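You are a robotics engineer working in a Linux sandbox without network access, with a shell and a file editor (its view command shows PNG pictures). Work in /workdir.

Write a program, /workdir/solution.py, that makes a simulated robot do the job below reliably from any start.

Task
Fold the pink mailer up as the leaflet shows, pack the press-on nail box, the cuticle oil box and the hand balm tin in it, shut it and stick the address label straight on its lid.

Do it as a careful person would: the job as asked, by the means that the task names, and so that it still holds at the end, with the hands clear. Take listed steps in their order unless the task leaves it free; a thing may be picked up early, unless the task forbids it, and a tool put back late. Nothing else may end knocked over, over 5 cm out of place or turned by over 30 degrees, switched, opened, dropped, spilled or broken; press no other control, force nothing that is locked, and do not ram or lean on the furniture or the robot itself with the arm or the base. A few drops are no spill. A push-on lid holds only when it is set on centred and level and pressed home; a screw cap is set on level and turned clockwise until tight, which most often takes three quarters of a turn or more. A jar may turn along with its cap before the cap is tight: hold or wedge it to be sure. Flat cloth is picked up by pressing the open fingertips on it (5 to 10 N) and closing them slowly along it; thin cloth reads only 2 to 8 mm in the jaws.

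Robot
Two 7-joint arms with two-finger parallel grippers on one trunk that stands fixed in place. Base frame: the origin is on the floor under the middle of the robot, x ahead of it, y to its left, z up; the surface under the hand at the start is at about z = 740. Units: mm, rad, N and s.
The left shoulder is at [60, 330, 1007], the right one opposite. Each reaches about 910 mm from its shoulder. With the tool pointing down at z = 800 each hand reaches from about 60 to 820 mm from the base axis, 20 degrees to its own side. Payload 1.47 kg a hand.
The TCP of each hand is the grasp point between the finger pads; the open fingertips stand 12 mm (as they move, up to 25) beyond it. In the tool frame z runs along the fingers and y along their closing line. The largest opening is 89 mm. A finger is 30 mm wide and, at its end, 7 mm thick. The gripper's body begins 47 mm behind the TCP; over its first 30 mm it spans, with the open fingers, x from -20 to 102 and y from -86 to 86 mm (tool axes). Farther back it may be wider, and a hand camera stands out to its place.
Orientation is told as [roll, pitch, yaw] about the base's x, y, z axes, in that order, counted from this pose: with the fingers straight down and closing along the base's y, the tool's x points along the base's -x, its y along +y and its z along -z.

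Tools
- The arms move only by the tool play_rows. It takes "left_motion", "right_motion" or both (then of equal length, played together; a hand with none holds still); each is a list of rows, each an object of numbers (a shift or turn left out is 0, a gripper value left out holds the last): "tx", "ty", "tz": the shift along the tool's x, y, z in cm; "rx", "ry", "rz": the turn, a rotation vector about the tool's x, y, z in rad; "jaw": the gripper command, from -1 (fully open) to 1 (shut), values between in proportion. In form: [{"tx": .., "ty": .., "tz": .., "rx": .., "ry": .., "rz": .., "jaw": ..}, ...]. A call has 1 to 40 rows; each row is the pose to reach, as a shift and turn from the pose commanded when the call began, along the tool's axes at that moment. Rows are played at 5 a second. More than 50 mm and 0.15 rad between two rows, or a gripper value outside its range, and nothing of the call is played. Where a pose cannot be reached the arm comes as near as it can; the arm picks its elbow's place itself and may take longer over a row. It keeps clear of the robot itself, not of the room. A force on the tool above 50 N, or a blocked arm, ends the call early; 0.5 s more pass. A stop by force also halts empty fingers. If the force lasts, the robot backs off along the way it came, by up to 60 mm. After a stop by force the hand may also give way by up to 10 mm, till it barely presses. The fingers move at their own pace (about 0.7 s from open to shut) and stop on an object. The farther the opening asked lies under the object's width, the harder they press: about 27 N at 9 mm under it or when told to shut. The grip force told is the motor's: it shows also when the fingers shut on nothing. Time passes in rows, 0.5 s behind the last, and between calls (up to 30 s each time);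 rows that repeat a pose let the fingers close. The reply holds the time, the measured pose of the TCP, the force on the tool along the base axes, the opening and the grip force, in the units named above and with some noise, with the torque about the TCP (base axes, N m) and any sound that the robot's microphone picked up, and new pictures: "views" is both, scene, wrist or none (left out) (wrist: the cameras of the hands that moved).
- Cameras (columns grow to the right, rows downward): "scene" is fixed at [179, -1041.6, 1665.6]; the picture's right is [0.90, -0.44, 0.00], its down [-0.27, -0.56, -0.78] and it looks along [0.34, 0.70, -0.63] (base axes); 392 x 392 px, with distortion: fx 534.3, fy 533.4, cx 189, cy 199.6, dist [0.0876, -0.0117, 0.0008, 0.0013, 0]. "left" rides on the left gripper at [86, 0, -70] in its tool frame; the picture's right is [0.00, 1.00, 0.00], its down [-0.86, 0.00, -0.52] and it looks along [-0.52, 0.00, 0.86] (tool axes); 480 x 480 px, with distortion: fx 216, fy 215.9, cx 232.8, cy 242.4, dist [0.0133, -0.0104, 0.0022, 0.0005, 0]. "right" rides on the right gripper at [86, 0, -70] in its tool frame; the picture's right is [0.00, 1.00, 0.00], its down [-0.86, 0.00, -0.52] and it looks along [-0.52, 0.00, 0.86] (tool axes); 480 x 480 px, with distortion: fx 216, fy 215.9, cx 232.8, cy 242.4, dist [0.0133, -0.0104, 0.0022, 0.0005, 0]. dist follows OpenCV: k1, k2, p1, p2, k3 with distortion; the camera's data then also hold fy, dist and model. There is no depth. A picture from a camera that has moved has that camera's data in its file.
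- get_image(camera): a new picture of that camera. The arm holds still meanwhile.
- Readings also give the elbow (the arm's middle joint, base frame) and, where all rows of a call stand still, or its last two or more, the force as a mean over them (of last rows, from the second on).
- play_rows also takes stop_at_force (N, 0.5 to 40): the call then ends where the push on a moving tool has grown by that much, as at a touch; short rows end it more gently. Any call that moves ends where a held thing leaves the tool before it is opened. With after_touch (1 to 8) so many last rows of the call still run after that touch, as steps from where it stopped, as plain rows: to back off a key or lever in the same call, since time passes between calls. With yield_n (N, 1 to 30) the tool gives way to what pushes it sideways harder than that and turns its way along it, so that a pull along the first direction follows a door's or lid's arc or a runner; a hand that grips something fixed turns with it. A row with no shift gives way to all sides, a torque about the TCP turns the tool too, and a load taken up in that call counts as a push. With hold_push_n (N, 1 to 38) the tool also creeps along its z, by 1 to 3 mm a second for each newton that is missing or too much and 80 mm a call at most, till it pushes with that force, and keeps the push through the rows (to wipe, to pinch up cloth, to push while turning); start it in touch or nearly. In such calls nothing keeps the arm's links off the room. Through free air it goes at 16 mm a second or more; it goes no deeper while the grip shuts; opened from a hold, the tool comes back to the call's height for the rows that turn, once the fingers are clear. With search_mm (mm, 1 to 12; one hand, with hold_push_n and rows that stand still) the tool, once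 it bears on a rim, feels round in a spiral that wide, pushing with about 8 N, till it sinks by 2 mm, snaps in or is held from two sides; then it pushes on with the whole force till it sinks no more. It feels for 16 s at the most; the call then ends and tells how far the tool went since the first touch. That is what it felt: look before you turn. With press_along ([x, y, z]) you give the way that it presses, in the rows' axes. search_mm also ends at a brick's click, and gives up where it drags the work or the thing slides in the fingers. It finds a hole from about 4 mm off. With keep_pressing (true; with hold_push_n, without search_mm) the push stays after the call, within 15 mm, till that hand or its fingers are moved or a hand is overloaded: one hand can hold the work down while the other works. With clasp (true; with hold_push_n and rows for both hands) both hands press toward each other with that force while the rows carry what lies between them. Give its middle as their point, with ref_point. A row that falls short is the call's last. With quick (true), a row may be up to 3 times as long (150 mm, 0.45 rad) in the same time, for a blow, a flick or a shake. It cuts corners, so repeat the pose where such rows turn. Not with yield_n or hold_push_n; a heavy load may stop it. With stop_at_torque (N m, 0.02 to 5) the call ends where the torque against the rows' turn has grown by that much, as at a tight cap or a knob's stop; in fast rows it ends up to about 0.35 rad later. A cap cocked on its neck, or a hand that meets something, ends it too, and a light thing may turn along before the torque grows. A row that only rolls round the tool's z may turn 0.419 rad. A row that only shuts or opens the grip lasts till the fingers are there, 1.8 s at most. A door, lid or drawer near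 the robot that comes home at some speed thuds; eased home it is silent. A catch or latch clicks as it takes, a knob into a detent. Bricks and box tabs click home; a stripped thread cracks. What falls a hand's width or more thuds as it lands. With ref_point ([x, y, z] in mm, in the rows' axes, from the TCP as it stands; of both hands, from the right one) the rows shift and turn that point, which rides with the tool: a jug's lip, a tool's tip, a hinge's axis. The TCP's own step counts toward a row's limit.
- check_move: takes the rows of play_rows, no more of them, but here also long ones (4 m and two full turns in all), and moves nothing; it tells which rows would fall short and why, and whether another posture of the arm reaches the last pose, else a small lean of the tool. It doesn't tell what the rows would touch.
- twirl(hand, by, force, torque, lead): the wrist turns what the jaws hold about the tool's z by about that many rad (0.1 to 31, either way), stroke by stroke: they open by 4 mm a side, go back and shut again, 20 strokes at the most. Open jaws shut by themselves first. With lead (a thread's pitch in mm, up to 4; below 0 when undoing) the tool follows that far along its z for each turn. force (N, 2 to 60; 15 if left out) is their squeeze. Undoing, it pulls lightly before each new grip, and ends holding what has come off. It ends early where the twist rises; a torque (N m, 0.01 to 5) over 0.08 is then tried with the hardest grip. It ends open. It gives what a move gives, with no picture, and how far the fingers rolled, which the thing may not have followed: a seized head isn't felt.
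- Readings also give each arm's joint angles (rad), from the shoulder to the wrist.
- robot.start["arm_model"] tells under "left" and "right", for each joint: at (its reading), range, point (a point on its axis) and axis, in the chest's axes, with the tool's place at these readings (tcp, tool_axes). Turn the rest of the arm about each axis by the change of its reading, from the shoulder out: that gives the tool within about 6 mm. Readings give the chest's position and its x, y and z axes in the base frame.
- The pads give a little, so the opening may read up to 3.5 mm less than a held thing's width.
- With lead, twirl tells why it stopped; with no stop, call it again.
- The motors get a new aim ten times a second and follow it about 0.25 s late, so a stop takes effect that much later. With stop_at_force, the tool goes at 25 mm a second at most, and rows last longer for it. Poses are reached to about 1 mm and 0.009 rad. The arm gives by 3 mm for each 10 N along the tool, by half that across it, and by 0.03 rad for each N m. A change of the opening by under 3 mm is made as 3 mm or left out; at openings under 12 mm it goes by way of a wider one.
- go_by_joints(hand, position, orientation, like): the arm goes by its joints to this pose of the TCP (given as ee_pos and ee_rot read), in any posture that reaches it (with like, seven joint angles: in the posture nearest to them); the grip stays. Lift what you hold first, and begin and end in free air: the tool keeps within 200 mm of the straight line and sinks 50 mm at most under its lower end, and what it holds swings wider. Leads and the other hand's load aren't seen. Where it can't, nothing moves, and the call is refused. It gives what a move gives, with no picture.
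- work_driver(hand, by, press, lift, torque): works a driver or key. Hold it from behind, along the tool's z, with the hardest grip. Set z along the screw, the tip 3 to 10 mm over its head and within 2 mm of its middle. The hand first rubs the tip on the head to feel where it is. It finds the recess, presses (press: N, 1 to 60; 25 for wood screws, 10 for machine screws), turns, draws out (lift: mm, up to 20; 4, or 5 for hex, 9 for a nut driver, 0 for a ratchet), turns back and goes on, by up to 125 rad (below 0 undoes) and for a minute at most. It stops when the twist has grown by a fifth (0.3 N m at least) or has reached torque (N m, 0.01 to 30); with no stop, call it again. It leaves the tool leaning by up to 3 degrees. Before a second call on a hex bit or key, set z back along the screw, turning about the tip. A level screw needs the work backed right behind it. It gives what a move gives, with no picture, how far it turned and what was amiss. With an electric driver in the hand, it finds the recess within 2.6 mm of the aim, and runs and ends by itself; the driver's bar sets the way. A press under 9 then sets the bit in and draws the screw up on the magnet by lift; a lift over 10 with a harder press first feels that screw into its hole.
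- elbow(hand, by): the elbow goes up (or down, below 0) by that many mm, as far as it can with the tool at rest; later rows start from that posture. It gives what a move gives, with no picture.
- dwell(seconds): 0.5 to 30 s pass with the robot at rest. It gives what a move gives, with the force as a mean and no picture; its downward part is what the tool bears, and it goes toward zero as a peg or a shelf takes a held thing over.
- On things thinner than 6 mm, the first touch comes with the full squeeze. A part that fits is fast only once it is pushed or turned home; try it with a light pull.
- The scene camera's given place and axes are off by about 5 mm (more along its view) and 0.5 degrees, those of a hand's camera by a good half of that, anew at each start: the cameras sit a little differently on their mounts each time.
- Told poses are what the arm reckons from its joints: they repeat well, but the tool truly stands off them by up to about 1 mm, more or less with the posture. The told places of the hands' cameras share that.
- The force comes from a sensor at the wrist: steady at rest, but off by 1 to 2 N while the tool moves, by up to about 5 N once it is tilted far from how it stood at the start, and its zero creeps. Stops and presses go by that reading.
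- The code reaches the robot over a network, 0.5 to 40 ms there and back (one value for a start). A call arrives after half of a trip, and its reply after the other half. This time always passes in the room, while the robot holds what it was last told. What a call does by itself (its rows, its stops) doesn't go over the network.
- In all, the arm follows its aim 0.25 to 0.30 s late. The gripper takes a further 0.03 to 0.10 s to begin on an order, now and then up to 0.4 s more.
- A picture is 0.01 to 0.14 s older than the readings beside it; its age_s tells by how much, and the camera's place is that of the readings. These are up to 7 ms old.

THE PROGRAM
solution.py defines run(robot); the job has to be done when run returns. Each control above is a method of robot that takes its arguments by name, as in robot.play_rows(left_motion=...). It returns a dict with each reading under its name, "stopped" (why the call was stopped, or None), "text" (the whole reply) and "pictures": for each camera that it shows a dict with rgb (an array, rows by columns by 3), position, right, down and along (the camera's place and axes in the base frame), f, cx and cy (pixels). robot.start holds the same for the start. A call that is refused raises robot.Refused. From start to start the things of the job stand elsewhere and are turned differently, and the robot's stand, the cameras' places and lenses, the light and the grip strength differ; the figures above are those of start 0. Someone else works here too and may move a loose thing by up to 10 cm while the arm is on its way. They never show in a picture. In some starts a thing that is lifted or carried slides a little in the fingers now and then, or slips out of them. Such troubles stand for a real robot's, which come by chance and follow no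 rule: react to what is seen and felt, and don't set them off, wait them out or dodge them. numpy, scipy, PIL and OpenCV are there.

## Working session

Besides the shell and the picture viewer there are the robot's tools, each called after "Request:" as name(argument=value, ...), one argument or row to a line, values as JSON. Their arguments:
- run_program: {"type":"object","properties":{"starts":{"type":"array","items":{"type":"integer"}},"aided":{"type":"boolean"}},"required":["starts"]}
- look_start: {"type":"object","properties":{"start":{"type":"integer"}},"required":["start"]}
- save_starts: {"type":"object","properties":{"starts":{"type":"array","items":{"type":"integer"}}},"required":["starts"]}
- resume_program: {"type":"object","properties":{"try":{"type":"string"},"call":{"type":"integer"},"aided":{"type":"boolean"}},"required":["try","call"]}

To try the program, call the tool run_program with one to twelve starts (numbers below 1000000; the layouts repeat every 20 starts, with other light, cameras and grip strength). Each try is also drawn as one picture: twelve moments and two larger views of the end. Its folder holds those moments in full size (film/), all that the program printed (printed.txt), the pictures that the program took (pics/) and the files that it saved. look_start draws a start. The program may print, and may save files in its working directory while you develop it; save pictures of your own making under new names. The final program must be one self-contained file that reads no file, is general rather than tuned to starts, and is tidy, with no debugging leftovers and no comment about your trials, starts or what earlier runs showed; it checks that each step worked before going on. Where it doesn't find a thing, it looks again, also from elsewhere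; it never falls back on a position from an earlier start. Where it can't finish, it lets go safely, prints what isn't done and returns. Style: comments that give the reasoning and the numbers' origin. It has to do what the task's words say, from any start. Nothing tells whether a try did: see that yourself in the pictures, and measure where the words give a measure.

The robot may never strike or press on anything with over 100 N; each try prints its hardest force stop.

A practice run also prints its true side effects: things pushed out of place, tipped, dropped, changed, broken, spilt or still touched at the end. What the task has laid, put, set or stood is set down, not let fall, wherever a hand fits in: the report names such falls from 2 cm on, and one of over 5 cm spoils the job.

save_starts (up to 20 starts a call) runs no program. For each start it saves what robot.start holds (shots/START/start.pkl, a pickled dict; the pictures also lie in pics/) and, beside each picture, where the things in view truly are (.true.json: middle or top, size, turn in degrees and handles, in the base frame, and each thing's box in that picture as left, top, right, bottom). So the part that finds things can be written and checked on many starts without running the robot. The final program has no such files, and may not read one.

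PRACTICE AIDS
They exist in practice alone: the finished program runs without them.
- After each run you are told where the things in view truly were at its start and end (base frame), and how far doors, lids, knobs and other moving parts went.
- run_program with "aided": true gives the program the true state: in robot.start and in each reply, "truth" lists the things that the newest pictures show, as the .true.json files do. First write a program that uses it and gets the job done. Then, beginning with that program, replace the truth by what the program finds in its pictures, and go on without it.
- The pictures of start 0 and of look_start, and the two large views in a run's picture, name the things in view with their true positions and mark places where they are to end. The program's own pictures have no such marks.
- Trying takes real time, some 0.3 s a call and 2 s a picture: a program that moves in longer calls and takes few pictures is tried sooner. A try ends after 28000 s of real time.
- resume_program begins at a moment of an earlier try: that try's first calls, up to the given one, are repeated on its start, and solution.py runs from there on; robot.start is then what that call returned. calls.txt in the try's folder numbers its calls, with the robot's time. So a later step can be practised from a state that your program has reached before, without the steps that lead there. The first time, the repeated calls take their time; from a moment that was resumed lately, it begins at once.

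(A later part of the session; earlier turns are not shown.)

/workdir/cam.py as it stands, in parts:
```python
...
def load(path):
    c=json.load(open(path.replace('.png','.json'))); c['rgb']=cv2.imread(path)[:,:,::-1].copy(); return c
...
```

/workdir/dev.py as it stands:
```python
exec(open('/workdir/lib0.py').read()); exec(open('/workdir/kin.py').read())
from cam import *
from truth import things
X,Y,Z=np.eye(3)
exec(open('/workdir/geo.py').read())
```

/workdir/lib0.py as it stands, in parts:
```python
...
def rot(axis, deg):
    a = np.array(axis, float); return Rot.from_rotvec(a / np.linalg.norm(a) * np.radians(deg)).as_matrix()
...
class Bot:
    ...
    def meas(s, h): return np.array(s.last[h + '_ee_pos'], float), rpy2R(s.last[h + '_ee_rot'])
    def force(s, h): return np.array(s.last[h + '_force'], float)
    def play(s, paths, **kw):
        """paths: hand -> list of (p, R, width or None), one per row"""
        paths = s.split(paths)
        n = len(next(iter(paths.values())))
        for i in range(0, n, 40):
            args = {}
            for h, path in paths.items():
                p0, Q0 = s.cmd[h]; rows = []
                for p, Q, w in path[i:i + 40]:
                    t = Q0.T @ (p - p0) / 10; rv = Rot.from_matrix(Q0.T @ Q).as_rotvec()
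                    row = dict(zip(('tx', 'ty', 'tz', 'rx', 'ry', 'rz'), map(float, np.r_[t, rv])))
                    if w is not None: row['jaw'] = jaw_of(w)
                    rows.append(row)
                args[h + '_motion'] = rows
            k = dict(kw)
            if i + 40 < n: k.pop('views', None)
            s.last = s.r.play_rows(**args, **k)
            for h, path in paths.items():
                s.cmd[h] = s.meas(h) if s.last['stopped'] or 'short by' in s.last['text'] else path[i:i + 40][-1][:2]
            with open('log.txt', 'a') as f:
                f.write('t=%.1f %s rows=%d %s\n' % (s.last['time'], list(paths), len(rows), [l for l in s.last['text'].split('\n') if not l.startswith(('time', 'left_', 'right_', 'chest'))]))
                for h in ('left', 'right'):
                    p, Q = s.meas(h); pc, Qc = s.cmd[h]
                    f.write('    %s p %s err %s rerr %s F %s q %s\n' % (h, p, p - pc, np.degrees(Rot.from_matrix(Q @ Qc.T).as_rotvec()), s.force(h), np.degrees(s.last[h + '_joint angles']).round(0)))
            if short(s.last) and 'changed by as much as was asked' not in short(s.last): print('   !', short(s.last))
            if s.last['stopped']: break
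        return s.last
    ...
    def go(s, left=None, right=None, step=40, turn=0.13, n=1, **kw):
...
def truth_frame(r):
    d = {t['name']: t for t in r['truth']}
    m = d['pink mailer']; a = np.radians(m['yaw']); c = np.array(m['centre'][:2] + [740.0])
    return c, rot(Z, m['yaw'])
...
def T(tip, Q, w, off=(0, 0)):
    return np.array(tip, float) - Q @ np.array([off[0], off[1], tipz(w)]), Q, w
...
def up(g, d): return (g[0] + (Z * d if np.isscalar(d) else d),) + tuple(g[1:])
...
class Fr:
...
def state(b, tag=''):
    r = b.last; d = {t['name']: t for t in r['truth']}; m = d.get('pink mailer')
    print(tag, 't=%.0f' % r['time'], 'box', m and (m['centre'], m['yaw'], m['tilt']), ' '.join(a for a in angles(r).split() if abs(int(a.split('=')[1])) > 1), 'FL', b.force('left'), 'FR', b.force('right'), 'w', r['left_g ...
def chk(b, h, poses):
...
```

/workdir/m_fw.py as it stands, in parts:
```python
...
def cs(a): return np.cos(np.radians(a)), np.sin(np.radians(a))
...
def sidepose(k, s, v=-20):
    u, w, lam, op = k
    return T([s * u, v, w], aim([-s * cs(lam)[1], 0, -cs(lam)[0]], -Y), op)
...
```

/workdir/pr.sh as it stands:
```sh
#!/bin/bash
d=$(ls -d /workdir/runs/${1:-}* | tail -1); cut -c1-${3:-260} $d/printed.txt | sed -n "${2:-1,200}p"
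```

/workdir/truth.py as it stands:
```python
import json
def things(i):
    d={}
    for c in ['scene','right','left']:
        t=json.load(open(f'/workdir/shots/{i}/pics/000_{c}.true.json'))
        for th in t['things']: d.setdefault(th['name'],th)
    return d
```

```bash
cd /workdir; d=$(ls -d runs/* | tail -1); grep -v '^    right' $d/log.txt | tail -18 | cut -c1-330
```

```text
t=42.5 ['right'] rows=12 ["right joints allow a turn about the tool's z of: [1.92, -4.014]"]
    left p [449.4 -50.4 857.6] err [ -0.7   0.  -13.2] rerr [0.1 0.2 0.1] F [ 0.1 -0.3 -0.2] q [ 29.  14.  12. 126.  33.  26. 108.]
t=45.8 ['right'] rows=10 ["right joints allow a turn about the tool's z of: [1.92, -4.014]"]
    left p [449.6 -50.5 857.5] err [ -0.5  -0.1 -13.3] rerr [0.1 0.2 0.1] F [ 0.3 -0.3 -0.2] q [ 29.  14.  12. 126.  33.  26. 108.]
t=47.9 ['left'] rows=4 ["left joints allow a turn about the tool's z of: [5.585, -0.524]"]
    left p [378.5  -6.8 848.8] err [ -0.   -0.4 -11.7] rerr [0.1 0.4 0.2] F [ 0.1 -0.1 -0.1] q [ 41.   9.   5. 127.  -1.  44. 143.]
t=49.0 ['left'] rows=2 ["left joints allow a turn about the tool's z of: [6.283, -1.222]"]
    left p [371.9 -11.3 778.7] err [ -1.3  -0.  -11.8] rerr [0.2 0.4 0.1] F [ 0.3 -0.3  0. ] q [ 42.  17.   5. 130.  -2.  33. 145.]
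t=54.1 ['left'] rows=23 ["left joints allow a turn about the tool's z of: [6.109, -1.396]"]
    left p [418.5  -0.4 778.6] err [ -1.3   0.5 -11.9] rerr [-0.   0.4  0.2] F [ 0.1 -0.2  0.2] q [ 39.  21.   3. 124.  -1.  35. 140.]
t=55.2 ['left'] rows=2 ["left joints allow a turn about the tool's z of: [6.109, -0.698]"]
    left p [419.1  -0.1 848.6] err [ -0.7   0.8 -11.9] rerr [0.  0.4 0.2] F [0.4 0.  0.2] q [ 39.  13.   3. 122.  -1.  46. 139.]
t=63.7 ['left', 'right'] rows=36 ["left joints allow a turn about the tool's z of: [1.222, -6.283]", "right joints allow a turn about the tool's z of: [2.443, -3.665]"]
    left p [352.8  86.3 807.9] err [ -0.7   0.4 -12.1] rerr [-0.3  0.4  0.2] F [ 0.4 -0.6 -0.2] q [ -69.   47.   76.  157.  -67.   11. -108.]
t=64.8 ['left'] rows=2 ["left joints allow a turn about the tool's z of: [3.142, -6.283]"]
    left p [353.3  82.1 756.4] err [ -0.6   0.2 -11.6] rerr [-0.2  0.4  0.3] F [ 0.2 -0.4 -0.2] q [-40.  36.  46. 152. -78. -10. -96.]
t=65.8 ['left'] rows=2 ["left joints allow a turn about the tool's z of: [1.222, -6.283]", 'stops so far: 1, the hardest at 58 N', 'stopped in row 2 (left hand): the force on the tool passed its limit at 58 N (the readings are from after the stop); the commanded pose is now the measured one']
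    left p [365.4  81.7 752.9] err [0. 0. 0.] rerr [0. 0. 0.] F [-1.4 -0.1 -1.2] q [ -56.   53.   61.  150.  -69.   10. -112.]
```

```bash
cd /workdir; python3 - <<'E'
s=open('lib0.py').read()
s=s.replace("""            with open('log.txt', 'a') as f:""","""            for h in ('left', 'right'):
                if np.linalg.norm(s.force(h)) < 3 and np.linalg.norm(s.meas(h)[0] - s.cmd[h][0]) > 2.5: s.cmd[h] = s.meas(h)
            with open('log.txt', 'a') as f:""")
open('lib0.py','w').write(s)
E
cp m_exp_full.py m_exp.py; cat lib0.py m_fw.py m_exp.py > solution.py
```

```text
(no output)
```

Request:
run_program(
  starts=[0],
  aided=true,
)

```text
start 0: the program ran to its end; ended at 86 s after 38 calls; force stops 0; side effects: none; picture: runs/022_start0/film.png
truly, at the start (base frame, mm): pink mailer middle [543.0, -113.0, 741.0], turned -74.0 degrees; press-on nail box middle [511.0, 213.0, 748.0], turned -100.0 degrees; pink mailer inside top [546.0, -112.0, 743.0], turned -74.0 degrees; cuticle oil box middle [623.0, 210.0, 750.0], turned 48.0 degrees; hand balm tin middle [696.0, 126.0, 749.0], turned -86.0 degrees; address label middle [532.0, -436.0, 815.0], turned -99.0 degrees; pink mailer right outer wall middle [579.0, -236.0, 741.0], turned to -0.0 degrees (shut 90.0, open 0.0); pink mailer right front ear middle [493.0, -254.0, 741.0], turned to -0.0 degrees (shut 90.0, open 0.0); pink mailer right wall top middle [588.0, -267.0, 741.0], turned to 0.0 degrees (shut 90.0, open 0.0); pink mailer right inner wall middle [597.0, -298.0, 741.0], turned to 0.0 degrees (shut 90.0, open 0.0); pink mailer right back ear middle [660.0, -205.0, 741.0], turned to 0.0 degrees (shut 90.0, open 0.0); pink mailer front wall middle [458.0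, -138.0, 741.0], turned to 0.0 degrees (shut 90.0, open 0.0); label feeder middle [583.0, -443.0, 777.0], turned -99.0 degrees; pink mailer back wall middle [628.0, -88.0, 741.0], turned to -0.0 degrees (shut 90.0, open 0.0); pink mailer left inner wall middle [488.0, 72.0, 741.0], turned to 0.0 degrees (shut 90.0, open 0.0); pink mailer left wall top middle [497.0, 41.0, 741.0], turned to 0.0 degrees (shut 90.0, open 0.0)
truly, at the end (base frame, mm): pink mailer middle [472.0, -122.0, 742.0], turned -84.0 degrees; press-on nail box middle [511.0, 213.0, 748.0], turned -100.0 degrees; pink mailer inside top [476.0, -121.0, 743.0], turned -84.0 degrees; cuticle oil box middle [623.0, 210.0, 750.0], turned 48.0 degrees; hand balm tin middle [696.0, 126.0, 749.0], turned -86.0 degrees; address label middle [532.0, -436.0, 815.0], turned -99.0 degrees; pink mailer front wall middle [405.0, -129.0, 770.0], turned to 75.3 degrees (shut 90.0, open 0.0); pink mailer left inner wall middle [460.0, -12.0, 812.0], turned to 33.2 degrees (shut 90.0, open 0.0); pink mailer right front ear middle [418.0, -249.0, 769.0], turned to -2.1 degrees (shut 90.0, open 0.0); pink mailer left wall top middle [457.0, 12.0, 791.0], turned to 58.2 degrees (shut 90.0, open 0.0); pink mailer left front ear middle [420.0, -27.0, 775.0], turned to 79.3 degrees (shut 90.0, open 0.0); pink mailer left outer wall middle [459.0, -5.0, 765.0], turned to 51.0 degrees (shut 90.0, open 0.0); pink mailer right outer wall middle [485.0, -249.0, 742.0], turned to 0.4 degrees (shut 90.0, open 0.0); pink mailer right wall top middle [489.0, -281.0, 742.0], turned to 0.0 degrees (shut 90.0, open 0.0); pink mailer left back ear middle [545.0, 8.0, 742.0], turned to 1.3 degrees (shut 90.0, open 0.0); pink mailer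 back wall middle [560.0, -112.0, 742.0], turned to -0.1 degrees (shut 90.0, open 0.0)
truly, parts that move: pink mailer right outer wall turns from 90 (shut) to 0 (open) degrees: -0 at the start, -0 to 0.4 on the way, 0.4 at the end; pink mailer right front ear turns from 90 (shut) to 0 (open) degrees: -0 at the start, -12.1 to 0.1 on the way, -2.1 at the end; pink mailer right wall top turns from 90 (shut) to 0 (open) degrees: 0 at the start, 0 to 0 on the way, 0 at the end; pink mailer right inner wall turns from 90 (shut) to 0 (open) degrees: 0 at the start, 0 to 0 on the way, -0 at the end; pink mailer right back ear turns from 90 (shut) to 0 (open) degrees: 0 at the start, 0 to 0.1 on the way, 0.1 at the end; pink mailer front wall turns from 90 (shut) to 0 (open) degrees: 0 at the start, 0 to 143.7 on the way, 75.3 at the end; pink mailer back wall turns from 90 (shut) to 0 (open) degrees: -0 at the start, -0.1 to 1.5 on the way, -0.1 at the end; pink mailer left inner wall turns from 90 (shut) to 0 (open) degrees: 0 at the start, 0 to 61.8 on the way, 33.2 at the end
FL [ 0.3 -0.4 -0.4] FR [ 0.3 -0.1  0.2] w 0.0 2.9
ear rest t=54 box ([472.0, -121.0, 742.0], -84.0, 0) FW=89 LFE=79 RFE=-2 FL [ 0.2  0.  -0.1] FR [ 0.4 -0.5  0. ] w 0.0 2.9
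lifted t=62 box ([467.0, -122.0, 778.0], -84.0, 8) FW=60 LFE=79 RFE=-2 FL [ 0.2 -0.6  0. ] FR [ 0.  -0.5 -0.4] w 0.0 2.9
under t=64 box ([474.0, -135.0, 776.0], -89.0, 10) BW=2 FW=59 LFE=79 LIW=4 LOW=8 LWT=4 RFE=-2 FL [-2.1  1.2  0.1] FR [ 2.4 -2.1 -0.1] w 0.0 3.2
lowered t=66 box ([474.0, -123.0, 742.0], -84.0, 0) FW=89 LFE=79 LIW=8 LOW=13 LWT=8 RFE=-2 FL [-0.4  0.9 -0.3] FR [ 1.  -1.9  4.6] w 0.0 2.9
(182, 54, 45, 0) t=67 box ([473.0, -122.0, 742.0], -84.0, 0) FW=89 LFE=83 LIW=8 LOW=33 LWT=9 RFE=-2 FL [-0.3 -0.3 -1.5] FR [ 0.5 -1.8  3.5] w 0.0 3.2
(144, 81, 45, 0) t=68 box ([472.0, -122.0, 742.0], -84.0, 0) FW=89 LFE=87 LIW=6 LOW=61 LWT=7 RFE=-2 FL [ 0.   0.4 -0.5] FR [-0.3 -1.7  4.2] w 0.0 2.9
(114.6, 81, 52, 25) t=70 box ([472.0, -122.0, 742.0], -84.0, 0) FW=89 LFE=89 LIW=5 LOW=84 LWT=6 RFE=-2 FL [ 0.4 -0.1  0.4] FR [ 0.4 -0.9  3. ] w 24.8 2.9
(94, 68.5, 52, 46) t=71 box ([472.0, -122.0, 741.0], -84.0, 0) FW=89 LFE=90 LIW=12 LOW=90 LWT=24 RFE=-2 FL [0.  2.  1.3] FR [ 0.  -2.   3.5] w 45.6 2.9
(81.7, 54, 35, 47) t=72 box ([472.0, -123.0, 741.0], -84.0, 0) FW=89 LFE=90 LIW=11 LOW=90 LWT=70 RFE=-2 FL [0.4 1.5 1.8] FR [ 0.1 -2.8  3.4] w 45.6 2.9
(80.4, 40.3, 20, 41) t=74 box ([471.0, -122.0, 742.0], -84.0, 0) FW=89 LFE=90 LIW=12 LOW=90 LWT=100 RFE=-2 FL [ 0.1 -2.4  2.3] FR [ 0.1 -0.8  3.3] w 40.3 2.9
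   ! stopped in row 4 (left hand): the held thing left the tool; the commanded pose is now the measured one
(85.5, 27.8, 8, 28) t=76 box ([471.0, -121.0, 742.0], -84.0, 0) FW=89 LFE=90 LIW=46 LOW=90 LWT=100 RFE=-2 FL [-0.2 -1.1  1.5] FR [ 0.8  0.2 -0.5] w 28.5 2.9
(90.7, 21.8, 3, 18) t=78 box ([471.0, -122.0, 742.0], -84.0, 0) FW=89 LFE=90 LIW=58 LOW=90 LWT=100 RFE=-2 FL [-1.7 -0.4  9.1] FR [ 0.3 -1.4 -0.8] w 22.1 2.9
(94.8, 18.4, 0, 6) t=79 box ([471.0, -121.0, 741.0], -84.0, 0) FW=89 LFE=90 LIW=58 LOW=90 LWT=100 RFE=-2 FL [-1.  -3.7 13.9] FR [-0.1 -0.8 -0.7] w 21.6 2.9
pinched t=80 box ([471.0, -121.0, 741.0], -84.0, 0) FW=90 LFE=90 LIW=58 LOW=90 LWT=100 RFE=-2 FL [-1.2 -2.8 14. ] FR [-0.1  0.1 -0.6] w 21.6 2.9
off t=84 box ([471.0, -122.0, 742.0], -84.0, 0) FW=89 LFE=86 LIW=33 LOW=51 LWT=58 RFE=-2 FL [ 0.2  0.4 -0.5] FR [ 0.2 -0.5  0.1] w 29.6 3.2
fw free t=86 box ([472.0, -122.0, 742.0], -84.0, 0) FW=75 LFE=79 LIW=33 LOW=51 LWT=58 RFE=-2 FL [0.3 0.2 0. ] FR [ 0.2 -0.3  0. ] w 29.6 49.9
```

```bash
cd /workdir; ls runs/022_start0/pics | grep left.png | tr '\n' ' '; python3 - <<'E'
import cv2,glob,numpy as np,json
fs=sorted(glob.glob('runs/022_start0/pics/*left.png'))
cv2.imwrite('v/a.png',np.hstack([cv2.resize(cv2.imread(f)[120:400,90:370],(420,420),interpolation=cv2.INTER_CUBIC) for f in fs[-5:-2]+[]]))
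print(fs[-5:-2])
E
```

```text
000_left.png 032_left.png 034_left.png 035_left.png 037_left.png 038_left.png 039_left.png 040_left.png 042_left.png 043_left.png 044_left.png 048_left.png ['runs/022_start0/pics/040_left.png', 'runs/022_start0/pics/042_left.png', 'runs/022_start0/pics/043_left.png']
```

View /workdir/v/a.png

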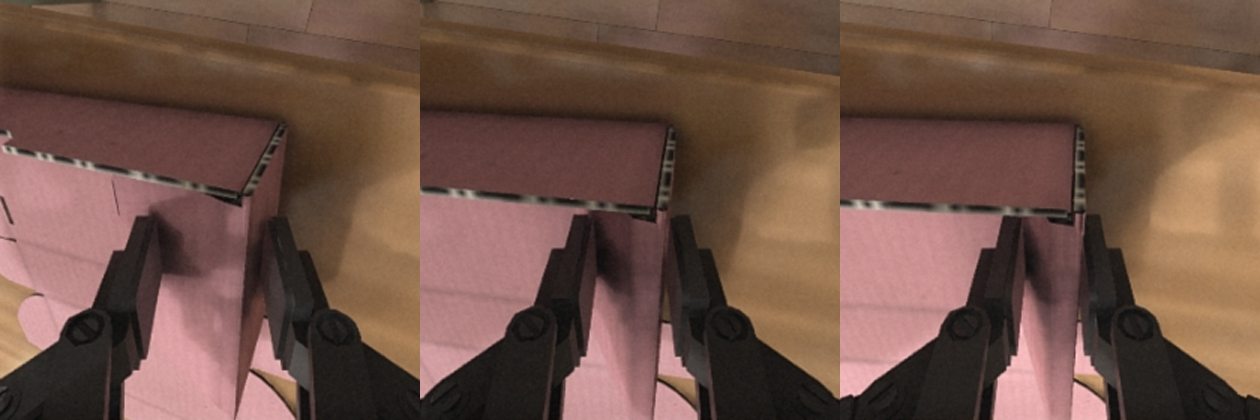

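```bash
cd /workdir; sed -n 28,34p runs/022_start0/calls.txt
cat > m_exp.py <<'E'
def run(robot):
    b = Bot(robot); s = -1; work, hold = 'left', 'right'
    F = Fr(*truth_frame(b.last)); state(b, 'start')
    for k in [(84, 33, 10, 31), (87, 30, 4, 25), (89, 30, 0, 20), (91, 32, 0, 14), (93, 34, 0, 8), (94.8, 36, 0, 0), (94.8, 38, 0, 0)]:
        b.go(**{work: F(sidepose(k, s))}, n=4); state(b, str(k))
    b.go(**{work: F(sidepose((94.8, 38, 0, 25), s))}, n=4); state(b, 'open')
    b.go(**{work: F(sidepose((94.8, 15, 0, 25), s))}, n=4); state(b, 'open')
    b.go(**{work: F(sidepose((94.8, 15, 0, 0), s))}, n=6); state(b, 'pinch')
    b.go(**{work: F(sidepose((94.8, 15, 0, 30), s))}, n=6); state(b, 'open')
    b.go(**{work: up(b.cmd[work], 80)}, views='wrist'); state(b, 'off')
    b.play({hold: [b.cmd[hold] + (50,)] * 6}); state(b, 'fw free')
E
cat lib0.py m_fw.py m_exp.py > solution.py
```

```text
28 69.8 s play_rows
29 71.1 s play_rows
30 72.5 s play_rows
31 74.3 s play_rows
32 76.3 s play_rows
33 77.8 s play_rows
34 79.1 s play_rows
```

Request:
resume_program(
  try="022_start0",
  call=31,
  aided=true,
)

```text
start 0: the program ran to its end; ended at 96 s after 13 calls; force stops 0; side effects: none; picture: runs/023_start0/film.png
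truly, at the start (base frame, mm): pink mailer middle [543.0, -113.0, 741.0], turned -74.0 degrees; press-on nail box middle [511.0, 213.0, 748.0], turned -100.0 degrees; pink mailer inside top [546.0, -112.0, 743.0], turned -74.0 degrees; cuticle oil box middle [623.0, 210.0, 750.0], turned 48.0 degrees; hand balm tin middle [696.0, 126.0, 749.0], turned -86.0 degrees; address label middle [532.0, -436.0, 815.0], turned -99.0 degrees; pink mailer right outer wall middle [579.0, -236.0, 741.0], turned to -0.0 degrees (shut 90.0, open 0.0); pink mailer right front ear middle [493.0, -254.0, 741.0], turned to -0.0 degrees (shut 90.0, open 0.0); pink mailer right wall top middle [588.0, -267.0, 741.0], turned to 0.0 degrees (shut 90.0, open 0.0); pink mailer right inner wall middle [597.0, -298.0, 741.0], turned to 0.0 degrees (shut 90.0, open 0.0); pink mailer right back ear middle [660.0, -205.0, 741.0], turned to 0.0 degrees (shut 90.0, open 0.0); pink mailer front wall middle [458.0, -138.0, 741.0], turned to 0.0 degrees (shut 90.0, open 0.0); label feeder middle [583.0, -443.0, 777.0], turned -99.0 degrees; pink mailer back wall middle [628.0, -88.0, 741.0], turned to -0.0 degrees (shut 90.0, open 0.0); pink mailer left inner wall middle [488.0, 72.0, 741.0], turned to 0.0 degrees (shut 90.0, open 0.0); pink mailer left wall top middle [497.0, 41.0, 741.0], turned to 0.0 degrees (shut 90.0, open 0.0)
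truly, at the end (base frame, mm): pink mailer middle [472.0, -122.0, 742.0], turned -84.0 degrees; press-on nail box middle [511.0, 213.0, 748.0], turned -100.0 degrees; pink mailer inside top [476.0, -122.0, 743.0], turned -84.0 degrees; cuticle oil box middle [623.0, 210.0, 750.0], turned 48.0 degrees; hand balm tin middle [696.0, 126.0, 749.0], turned -86.0 degrees; address label middle [532.0, -436.0, 815.0], turned -99.0 degrees; pink mailer front wall middle [406.0, -129.0, 770.0], turned to 75.3 degrees (shut 90.0, open 0.0); pink mailer left inner wall middle [461.0, -16.0, 807.0], turned to 44.8 degrees (shut 90.0, open 0.0); pink mailer left wall top middle [459.0, 11.0, 791.0], turned to 57.7 degrees (shut 90.0, open 0.0); pink mailer right front ear middle [418.0, -250.0, 769.0], turned to -2.1 degrees (shut 90.0, open 0.0); pink mailer left front ear middle [421.0, -27.0, 775.0], turned to 79.3 degrees (shut 90.0, open 0.0); pink mailer left outer wall middle [460.0, -6.0, 765.0], turned to 51.1 degrees (shut 90.0, open 0.0); pink mailer right outer wall middle [486.0, -250.0, 742.0], turned to 0.7 degrees (shut 90.0, open 0.0); pink mailer right wall top middle [489.0, -282.0, 742.0], turned to 0.0 degrees (shut 90.0, open 0.0); pink mailer left back ear middle [547.0, 7.0, 742.0], turned to 1.3 degrees (shut 90.0, open 0.0); pink mailer back wall middle [561.0, -113.0, 742.0], turned to -0.1 degrees (shut 90.0, open 0.0)
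truly, parts that move: pink mailer right outer wall turns from 90 (shut) to 0 (open) degrees: -0 at the start, -0 to 1.6 on the way, 0.7 at the end; pink mailer right front ear turns from 90 (shut) to 0 (open) degrees: -0 at the start, -12.1 to 0.1 on the way, -2.1 at the end; pink mailer right wall top turns from 90 (shut) to 0 (open) degrees: 0 at the start, 0 to 0 on the way, 0 at the end; pink mailer right inner wall turns from 90 (shut) to 0 (open) degrees: 0 at the start, 0 to 0 on the way, -0 at the end; pink mailer right back ear turns from 90 (shut) to 0 (open) degrees: 0 at the start, 0 to 0.1 on the way, 0.1 at the end; pink mailer front wall turns from 90 (shut) to 0 (open) degrees: 0 at the start, 0 to 143.7 on the way, 75.3 at the end; pink mailer back wall turns from 90 (shut) to 0 (open) degrees: -0 at the start, -0.1 to 0.5 on the way, -0.1 at the end; pink mailer left inner wall turns from 90 (shut) to 0 (open) degrees: 0 at the start, 0 to 78.3 on the way, 44.8 at the end
start t=74 box ([471.0, -122.0, 742.0], -84.0, 0) FW=89 LFE=90 LIW=12 LOW=90 LWT=100 RFE=-2 FL [ 0.1 -2.4  2.3] FR [ 0.1 -0.8  3.3] w 40.3 2.9
   ! stopped in row 4 (left hand): the held thing left the tool; the commanded pose is now the measured one
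(84, 33, 10, 31) t=76 box ([472.0, -122.0, 742.0], -84.0, 0) FW=89 LFE=90 LIW=37 LOW=90 LWT=100 RFE=-2 FL [-0.2 -1.4  1.9] FR [0.9 0.5 0.3] w 30.7 2.9
(87, 30, 4, 25) t=78 box ([472.0, -122.0, 742.0], -84.0, 0) FW=89 LFE=90 LIW=48 LOW=90 LWT=100 RFE=-2 FL [0.7 0.1 4.2] FR [ 0.2 -1.3 -0.1] w 25.6 2.9
(89, 30, 0, 20) t=79 box ([472.0, -122.0, 742.0], -84.0, 0) FW=89 LFE=90 LIW=58 LOW=90 LWT=100 RFE=-2 FL [-0.4  0.7  3. ] FR [ 0.2 -1.1 -0.3] w 21.1 2.9
(91, 32, 0, 14) t=80 box ([472.0, -121.0, 742.0], -84.0, 0) FW=89 LFE=90 LIW=62 LOW=89 LWT=98 RFE=-2 FL [ 0.8 -1.1 -0.2] FR [-0.4  0.7  0.7] w 20.0 2.9
(93, 34, 0, 8) t=82 box ([471.0, -120.0, 743.0], -84.0, 1) FW=89 LFE=90 LIW=68 LOW=89 LWT=94 RFE=-2 FL [ 1.  -3.5 -0.2] FR [-0.9  2.5  3.1] w 19.2 2.9
(94.8, 36, 0, 0) t=83 box ([471.0, -119.0, 743.0], -84.0, 1) FW=89 LFE=90 LIW=72 LOW=89 LWT=91 RFE=-2 FL [ 0.7 -4.4 -0.4] FR [-0.8  3.5  3.2] w 18.4 2.9
(94.8, 38, 0, 0) t=85 box ([472.0, -119.0, 744.0], -84.0, 2) FW=89 LFE=90 LIW=75 LOW=89 LWT=89 RFE=-2 ROW=2 FL [ 0.6 -3.6 -3.2] FR [-1.   3.2  4.3] w 17.9 3.2
open t=87 box ([472.0, -121.0, 742.0], -84.0, 1) FW=89 LFE=89 LIW=70 LOW=88 LWT=86 RFE=-2 FL [ 0.2 -2.9 -0.3] FR [0.1 2.3 2.5] w 25.3 3.2
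open t=88 box ([472.0, -122.0, 741.0], -84.0, 0) FW=89 LFE=90 LIW=69 LOW=89 LWT=93 RFE=-2 FL [ 1.1 -5.   6.5] FR [0.4 2.  1.2] w 25.6 3.2
pinch t=91 box ([471.0, -121.0, 741.0], -84.0, 0) FW=89 LFE=90 LIW=78 LOW=89 LWT=87 RFE=-2 FL [-1.2 -2.3  7.9] FR [0.2 3.5 0.6] w 20.3 3.2
open t=93 box ([472.0, -121.0, 742.0], -84.0, 0) FW=89 LFE=90 LIW=78 LOW=89 LWT=87 RFE=-2 FL [-0.3 -2.5  2. ] FR [-0.5  1.   1.6] w 30.4 3.2
off t=94 box ([472.0, -122.0, 742.0], -84.0, 0) FW=89 LFE=86 LIW=45 LOW=51 LWT=58 RFE=-2 FL [-0.2 -0.2  0.3] FR [ 0.7 -0.9  0.8] w 30.1 3.2
fw free t=96 box ([472.0, -122.0, 742.0], -84.0, 0) FW=75 LFE=79 LIW=45 LOW=51 LWT=58 RFE=-2 FL [ 0.1 -0.1  0. ] FR [ 0.2 -0.4  0. ] w 30.1 49.9
```

```bash
cd /workdir; python3 - <<'E'
exec(open('dev.py').read())
from collections import defaultdict
acc=defaultdict(list)
for i in range(20):
    d=things(i); m=d['pink mailer']
    P={k:v for k,v in d.items() if 'pivot' in v}
    if 'pink mailer right inner wall' in P and 'pink mailer left inner wall' in P:
        a=np.array(P['pink mailer right inner wall']['centre']); b_=np.array(P['pink mailer left inner wall']['centre']); e=a-b_; yaw=np.degrees(np.arctan2(e[1],e[0])); c=(a+b_)/2
    else: continue
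    M=rot(Z,yaw)
    for k,v in P.items():
        for f in ('centre','pivot','handles'):
            if f in v:
                q=M.T@(np.array(v[f]).reshape(-1)[:3]-c); acc[k.replace('right','').replace('left','')[12:],f].append([abs(q[0]),q[1]])
for k,v in sorted(acc.items()): v=np.array(v); print(k,len(v),np.round(v.mean(0),2).tolist(),np.round(v.std(0)/np.sqrt(len(v)),2).tolist())
E
python3 - <<'E'
exec(open('/workdir/dev.py').read())
import glob
c=load(glob.glob('/workdir/runs/022_start0/pics/048_left.png')[0]); c2=load('/workdir/runs/019_start0/pics/022_right.png')
cv2.imwrite('/workdir/v/a.png',np.hstack([cv2.resize(c['rgb'][60:360,90:390,::-1],(600,600),interpolation=cv2.INTER_CUBIC),cv2.resize(c2['rgb'][170:320,90:240,::-1],(600,600),interpolation=cv2.INTER_CUBIC)]))
E
```

```text
(' back ear', 'centre') 12 [121.18, 87.21] [0.08, 0.11]
(' back ear', 'handles') 12 [141.88, 83.16] [0.1, 0.09]
(' back ear', 'pivot') 12 [94.92, 89.2] [0.06, 0.08]
(' front ear', 'centre') 25 [121.18, -87.2] [0.05, 0.08]
(' front ear', 'handles') 25 [141.87, -83.24] [0.06, 0.07]
(' front ear', 'pivot') 25 [94.89, -89.22] [0.05, 0.06]
(' inner wall', 'centre') 28 [193.11, 0.0] [0.04, 0.0]
(' inner wall', 'handles') 28 [214.45, -0.04] [0.07, 0.08]
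(' inner wall', 'pivot') 28 [163.99, -0.09] [0.06, 0.07]
(' lid wing', 'centre') 1 [108.55, 176.73] [0.0, 0.0]
(' lid wing', 'handles') 1 [129.49, 188.79] [0.0, 0.0]
(' lid wing', 'pivot') 1 [86.75, 173.62] [0.0, 0.0]
(' outer wall', 'centre') 22 [128.02, 0.1] [0.07, 0.07]
(' outer wall', 'pivot') 22 [98.19, -0.06] [0.06, 0.08]
(' wall top', 'centre') 25 [160.84, -0.0] [0.05, 0.07]
(' wall top', 'pivot') 25 [157.44, 0.03] [0.06, 0.07]
('back wall', 'centre') 6 [0.4, 88.79] [0.11, 0.09]
('back wall', 'pivot') 6 [0.58, 58.8] [0.08, 0.09]
('front wall', 'centre') 14 [0.18, -88.17] [0.03, 0.08]
('front wall', 'pivot') 14 [0.33, -58.89] [0.06, 0.07]
```

View /workdir/v/a.png

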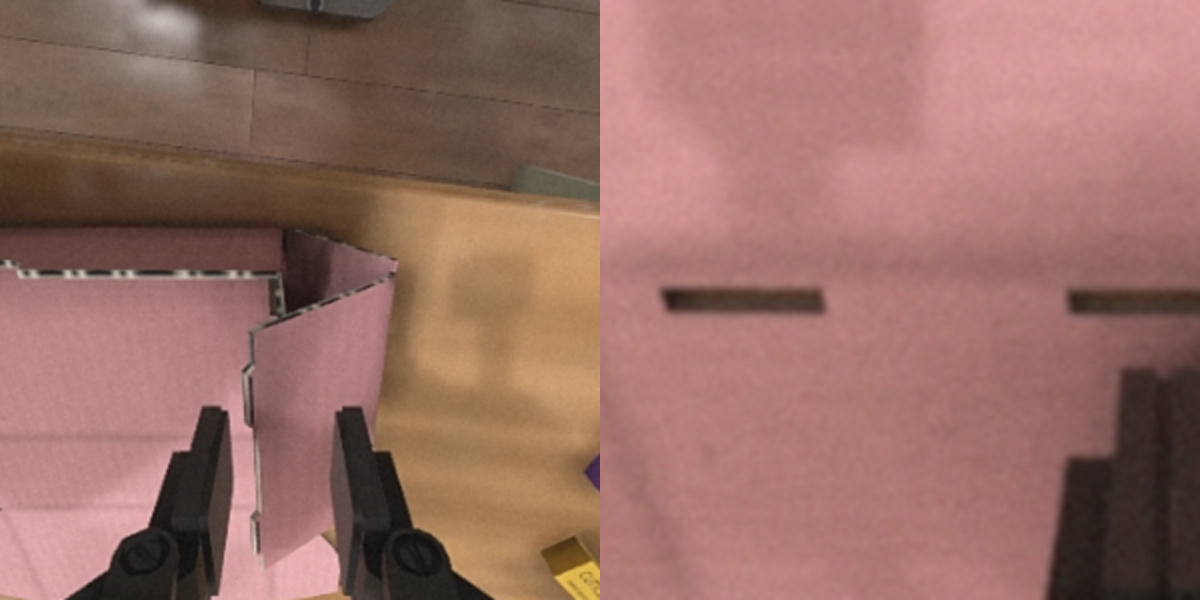

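```bash
cd /workdir
cat > m_exp.py <<'E'
def inner(u, w, lam, op):
    c, s = cs(lam); return (u + op / 2 * c, w - op / 2 * s, lam, op)
def run(robot):
    b = Bot(robot); s = -1; work, hold = 'left', 'right'
    F = Fr(*truth_frame(b.last)); state(b, 'start')
    for k in [(84, 33, 10, 31), (84, 33, 10, 31), inner(72, 24, 4, 29), inner(73, 21, 0, 40), inner(76, 21, 0, 40), inner(79, 22.5, 0, 40), inner(82, 24, 0, 40), inner(85, 25, 0, 40), inner(88, 26, 0, 40), inner(91, 26, 0, 40), inner(94, 26, 0, 40), inner(97, 26, 0, 40)]:
        b.go(**{work: F(sidepose(k, s))}, n=3); state(b, str(np.round(k)))
    b.go(**{work: F(sidepose((94.8, 20, 0, 40), s))}, n=4); state(b, 'open')
    b.go(**{work: F(sidepose((94.8, 15, 0, 0), s))}, n=6); state(b, 'pinch')
    b.go(**{work: F(sidepose((94.8, 15, 0, 30), s))}, n=6); state(b, 'open')
    b.go(**{work: up(b.cmd[work], 80)}, views='wrist'); state(b, 'off')
    b.play({hold: [b.cmd[hold] + (50,)] * 6}); state(b, 'fw free')
E
cat lib0.py m_fw.py m_exp.py > solution.py
```

```text
(no output)
```

Request:
resume_program(
  try="022_start0",
  call=31,
  aided=true,
)

```text
start 0: the program ran to its end; ended at 98 s after 17 calls; force stops 0; side effects: none; picture: runs/024_start0/film.png
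truly, at the start (base frame, mm): pink mailer middle [543.0, -113.0, 741.0], turned -74.0 degrees; press-on nail box middle [511.0, 213.0, 748.0], turned -100.0 degrees; pink mailer inside top [546.0, -112.0, 743.0], turned -74.0 degrees; cuticle oil box middle [623.0, 210.0, 750.0], turned 48.0 degrees; hand balm tin middle [696.0, 126.0, 749.0], turned -86.0 degrees; address label middle [532.0, -436.0, 815.0], turned -99.0 degrees; pink mailer right outer wall middle [579.0, -236.0, 741.0], turned to -0.0 degrees (shut 90.0, open 0.0); pink mailer right front ear middle [493.0, -254.0, 741.0], turned to -0.0 degrees (shut 90.0, open 0.0); pink mailer right wall top middle [588.0, -267.0, 741.0], turned to 0.0 degrees (shut 90.0, open 0.0); pink mailer right inner wall middle [597.0, -298.0, 741.0], turned to 0.0 degrees (shut 90.0, open 0.0); pink mailer right back ear middle [660.0, -205.0, 741.0], turned to 0.0 degrees (shut 90.0, open 0.0); pink mailer front wall middle [458.0, -138.0, 741.0], turned to 0.0 degrees (shut 90.0, open 0.0); label feeder middle [583.0, -443.0, 777.0], turned -99.0 degrees; pink mailer back wall middle [628.0, -88.0, 741.0], turned to -0.0 degrees (shut 90.0, open 0.0); pink mailer left inner wall middle [488.0, 72.0, 741.0], turned to 0.0 degrees (shut 90.0, open 0.0); pink mailer left wall top middle [497.0, 41.0, 741.0], turned to 0.0 degrees (shut 90.0, open 0.0)
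truly, at the end (base frame, mm): pink mailer middle [472.0, -122.0, 742.0], turned -84.0 degrees; press-on nail box middle [511.0, 213.0, 748.0], turned -100.0 degrees; pink mailer inside top [476.0, -121.0, 743.0], turned -84.0 degrees; cuticle oil box middle [623.0, 210.0, 750.0], turned 48.0 degrees; hand balm tin middle [696.0, 126.0, 749.0], turned -86.0 degrees; address label middle [532.0, -436.0, 815.0], turned -99.0 degrees; pink mailer front wall middle [413.0, -128.0, 771.0], turned to 89.3 degrees (shut 90.0, open 0.0); pink mailer left wall top middle [461.0, -27.0, 802.0], turned to 72.3 degrees (shut 90.0, open 0.0); pink mailer right front ear middle [424.0, -248.0, 770.0], turned to -2.1 degrees (shut 90.0, open 0.0); pink mailer left inner wall middle [462.0, -33.0, 774.0], turned to 100.9 degrees (shut 90.0, open 0.0); pink mailer left front ear middle [429.0, -31.0, 770.0], turned to 89.5 degrees (shut 90.0, open 0.0); pink mailer left outer wall middle [461.0, -23.0, 771.0], turned to 89.3 degrees (shut 90.0, open 0.0); pink mailer right outer wall middle [485.0, -249.0, 742.0], turned to 0.8 degrees (shut 90.0, open 0.0); pink mailer right wall top middle [489.0, -282.0, 742.0], turned to 0.0 degrees (shut 90.0, open 0.0); pink mailer left back ear middle [545.0, 8.0, 742.0], turned to 1.3 degrees (shut 90.0, open 0.0); pink mailer back wall middle [560.0, -112.0, 741.0], turned to -0.0 degrees (shut 90.0, open 0.0)
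truly, parts that move: pink mailer right outer wall turns from 90 (shut) to 0 (open) degrees: -0 at the start, -0 to 1.2 on the way, 0.8 at the end; pink mailer right front ear turns from 90 (shut) to 0 (open) degrees: -0 at the start, -2.1 to -0 on the way, -2.1 at the end; pink mailer right wall top turns from 90 (shut) to 0 (open) degrees: 0 at the start, 0 to 0 on the way, 0 at the end; pink mailer right inner wall turns from 90 (shut) to 0 (open) degrees: 0 at the start, 0 to 0 on the way, -0 at the end; pink mailer right back ear turns from 90 (shut) to 0 (open) degrees: 0 at the start, 0 to 0 on the way, 0 at the end; pink mailer front wall turns from 90 (shut) to 0 (open) degrees: 0 at the start, 0 to 89.4 on the way, 89.3 at the end; pink mailer back wall turns from 90 (shut) to 0 (open) degrees: -0 at the start, -0 to -0 on the way, -0 at the end; pink mailer left inner wall turns from 90 (shut) to 0 (open) degrees: 0 at the start, 0 to 101.1 on the way, 100.9 at the end
0, -122.0, 742.0], -84.0, 0) FW=89 LFE=90 LIW=37 LOW=90 LWT=100 RFE=-2 FL [0.5 0.9 1.3] FR [-0.2 -0.4  0.7] w 31.2 2.9
   ! stopped in row 3 (left hand): the held thing left the tool; the commanded pose is now the measured one
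[86. 23.  4. 29.] t=79 box ([471.0, -122.0, 742.0], -84.0, 0) FW=89 LFE=90 LIW=49 LOW=90 LWT=100 RFE=-2 FL [0.4 0.3 0.5] FR [-0.1 -0.8 -0.2] w 28.8 2.9
[93. 21.  0. 40.] t=80 box ([471.0, -121.0, 742.0], -84.0, 0) FW=89 LFE=90 LIW=53 LOW=90 LWT=100 RFE=-2 FL [ 0.5 -1.5  2.4] FR [ 0.   1.3 -0.1] w 40.0 2.9
[96. 21.  0. 40.] t=81 box ([471.0, -121.0, 742.0], -84.0, 0) FW=89 LFE=90 LIW=58 LOW=90 LWT=100 RFE=-2 FL [ 0.1 -2.4 -0.3] FR [0.  2.4 0.7] w 40.3 2.9
[99. 22.  0. 40.] t=82 box ([471.0, -120.0, 742.0], -84.0, 0) FW=89 LFE=90 LIW=59 LOW=90 LWT=99 RFE=-2 FL [ 0.2 -3.7 -0.7] FR [0.1 3.1 0.6] w 40.3 2.9
[102.  24.   0.  40.] t=83 box ([471.0, -119.0, 742.0], -83.0, 0) FW=89 LFE=90 LIW=62 LOW=89 LWT=98 RFE=-2 FL [ 0.6 -4.5 -1. ] FR [-0.3  3.8  1. ] w 40.3 3.2
[105.  25.   0.  40.] t=84 box ([471.0, -118.0, 743.0], -83.0, 1) FW=89 LFE=90 LIW=62 LOW=89 LWT=98 RFE=-2 FL [ 0.2 -6.1 -1.5] FR [-0.3  5.8  1.4] w 40.8 3.2
[108.  26.   0.  40.] t=86 box ([470.0, -116.0, 743.0], -83.0, 1) FW=89 LFE=90 LIW=62 LOW=89 LWT=98 RFE=-2 FL [ 0.9 -8.7 -1.9] FR [-0.7  8.   1.7] w 41.3 3.2
[111.  26.   0.  40.] t=87 box ([470.0, -115.0, 743.0], -83.0, 1) FW=89 LFE=90 LIW=63 LOW=89 LWT=98 RFE=-2 FL [  1.1 -10.8  -1.9] FR [-0.8  9.8  2.1] w 41.6 3.2
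[114.  26.   0.  40.] t=88 box ([470.0, -113.0, 743.0], -83.0, 1) FW=89 LFE=90 LIW=64 LOW=89 LWT=97 RFE=-2 FL [  1.1 -13.2  -1.6] FR [-0.7 12.4  2.2] w 41.9 3.2
[117.  26.   0.  40.] t=89 box ([470.0, -112.0, 744.0], -83.0, 1) FW=89 LFE=89 LIW=65 LOW=89 LWT=96 RFE=-2 FL [  1.2 -14.7  -1.8] FR [-0.7 13.9  2.3] w 42.4 3.2
open t=90 box ([471.0, -121.0, 742.0], -84.0, 0) FW=89 LFE=90 LIW=59 LOW=89 LWT=98 RFE=-2 FL [ 0.3 -0.7  1.3] FR [-0.5  0.6  1.8] w 40.0 3.2
pinch t=92 box ([471.0, -120.0, 741.0], -84.0, 0) FW=89 LFE=90 LIW=84 LOW=89 LWT=83 RFE=-2 FL [-1.2  0.   9.6] FR [0.1 3.1 0.3] w 19.2 2.9
open t=95 box ([472.0, -122.0, 742.0], -84.0, 0) FW=89 LFE=90 LIW=101 LOW=89 LWT=72 RFE=-2 FL [ 0.3 -0.1  0. ] FR [ 0.2 -0.5  0. ] w 29.6 2.9
off t=96 box ([472.0, -122.0, 742.0], -84.0, 0) FW=89 LFE=90 LIW=101 LOW=89 LWT=72 RFE=-2 FL [0.4 0.1 0.3] FR [ 0.6 -0.3 -0.1] w 29.6 2.9
fw free t=98 box ([472.0, -122.0, 742.0], -84.0, 0) FW=89 LFE=90 LIW=101 LOW=89 LWT=72 RFE=-2 FL [ 0.3 -0.1  0.2] FR [ 0.4 -0.4  0.1] w 29.6 49.9
```

```bash
cd /workdir; cat > m_exp.py <<'E'
def run(robot):
    b = Bot(robot); s = -1; work, hold = 'left', 'right'
    F = Fr(*truth_frame(b.last)); state(b, 'start')
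    for k in [(84, 33, 10, 31), (84, 33, 10, 31), (85, 24, 4, 29), (86, 16, 0, 30)]:
        b.go(**{work: F(sidepose(k, s))}, n=3)
    for i in range(4):
        b.go(**{work: F(sidepose((94.8 - 5 * (i == 0), 14, 0, 0), s))}, n=5); state(b, 'pinch')
        b.go(**{work: F(sidepose((94.8 - 5 * (i == 0), 14, 0, 0), s))}, n=5); state(b, 'pinch')
        b.go(**{work: F(sidepose((94.8, 14, 0, 36), s))}, n=4); state(b, 'open')
    b.go(**{work: up(b.cmd[work], 80)}, views='wrist'); state(b, 'off')
    b.play({hold: [b.cmd[hold] + (50,)] * 6}); state(b, 'fw free')
E
sed -i "s/'box', m and (m\['centre'\], m\['yaw'\], m\['tilt'\])/m and '(%d %d %d %d %d)' % (*m['centre'], m['yaw'], m['tilt'])/" lib0.py; cat lib0.py m_fw.py m_exp.py > solution.py
```

```text
(no output)
```

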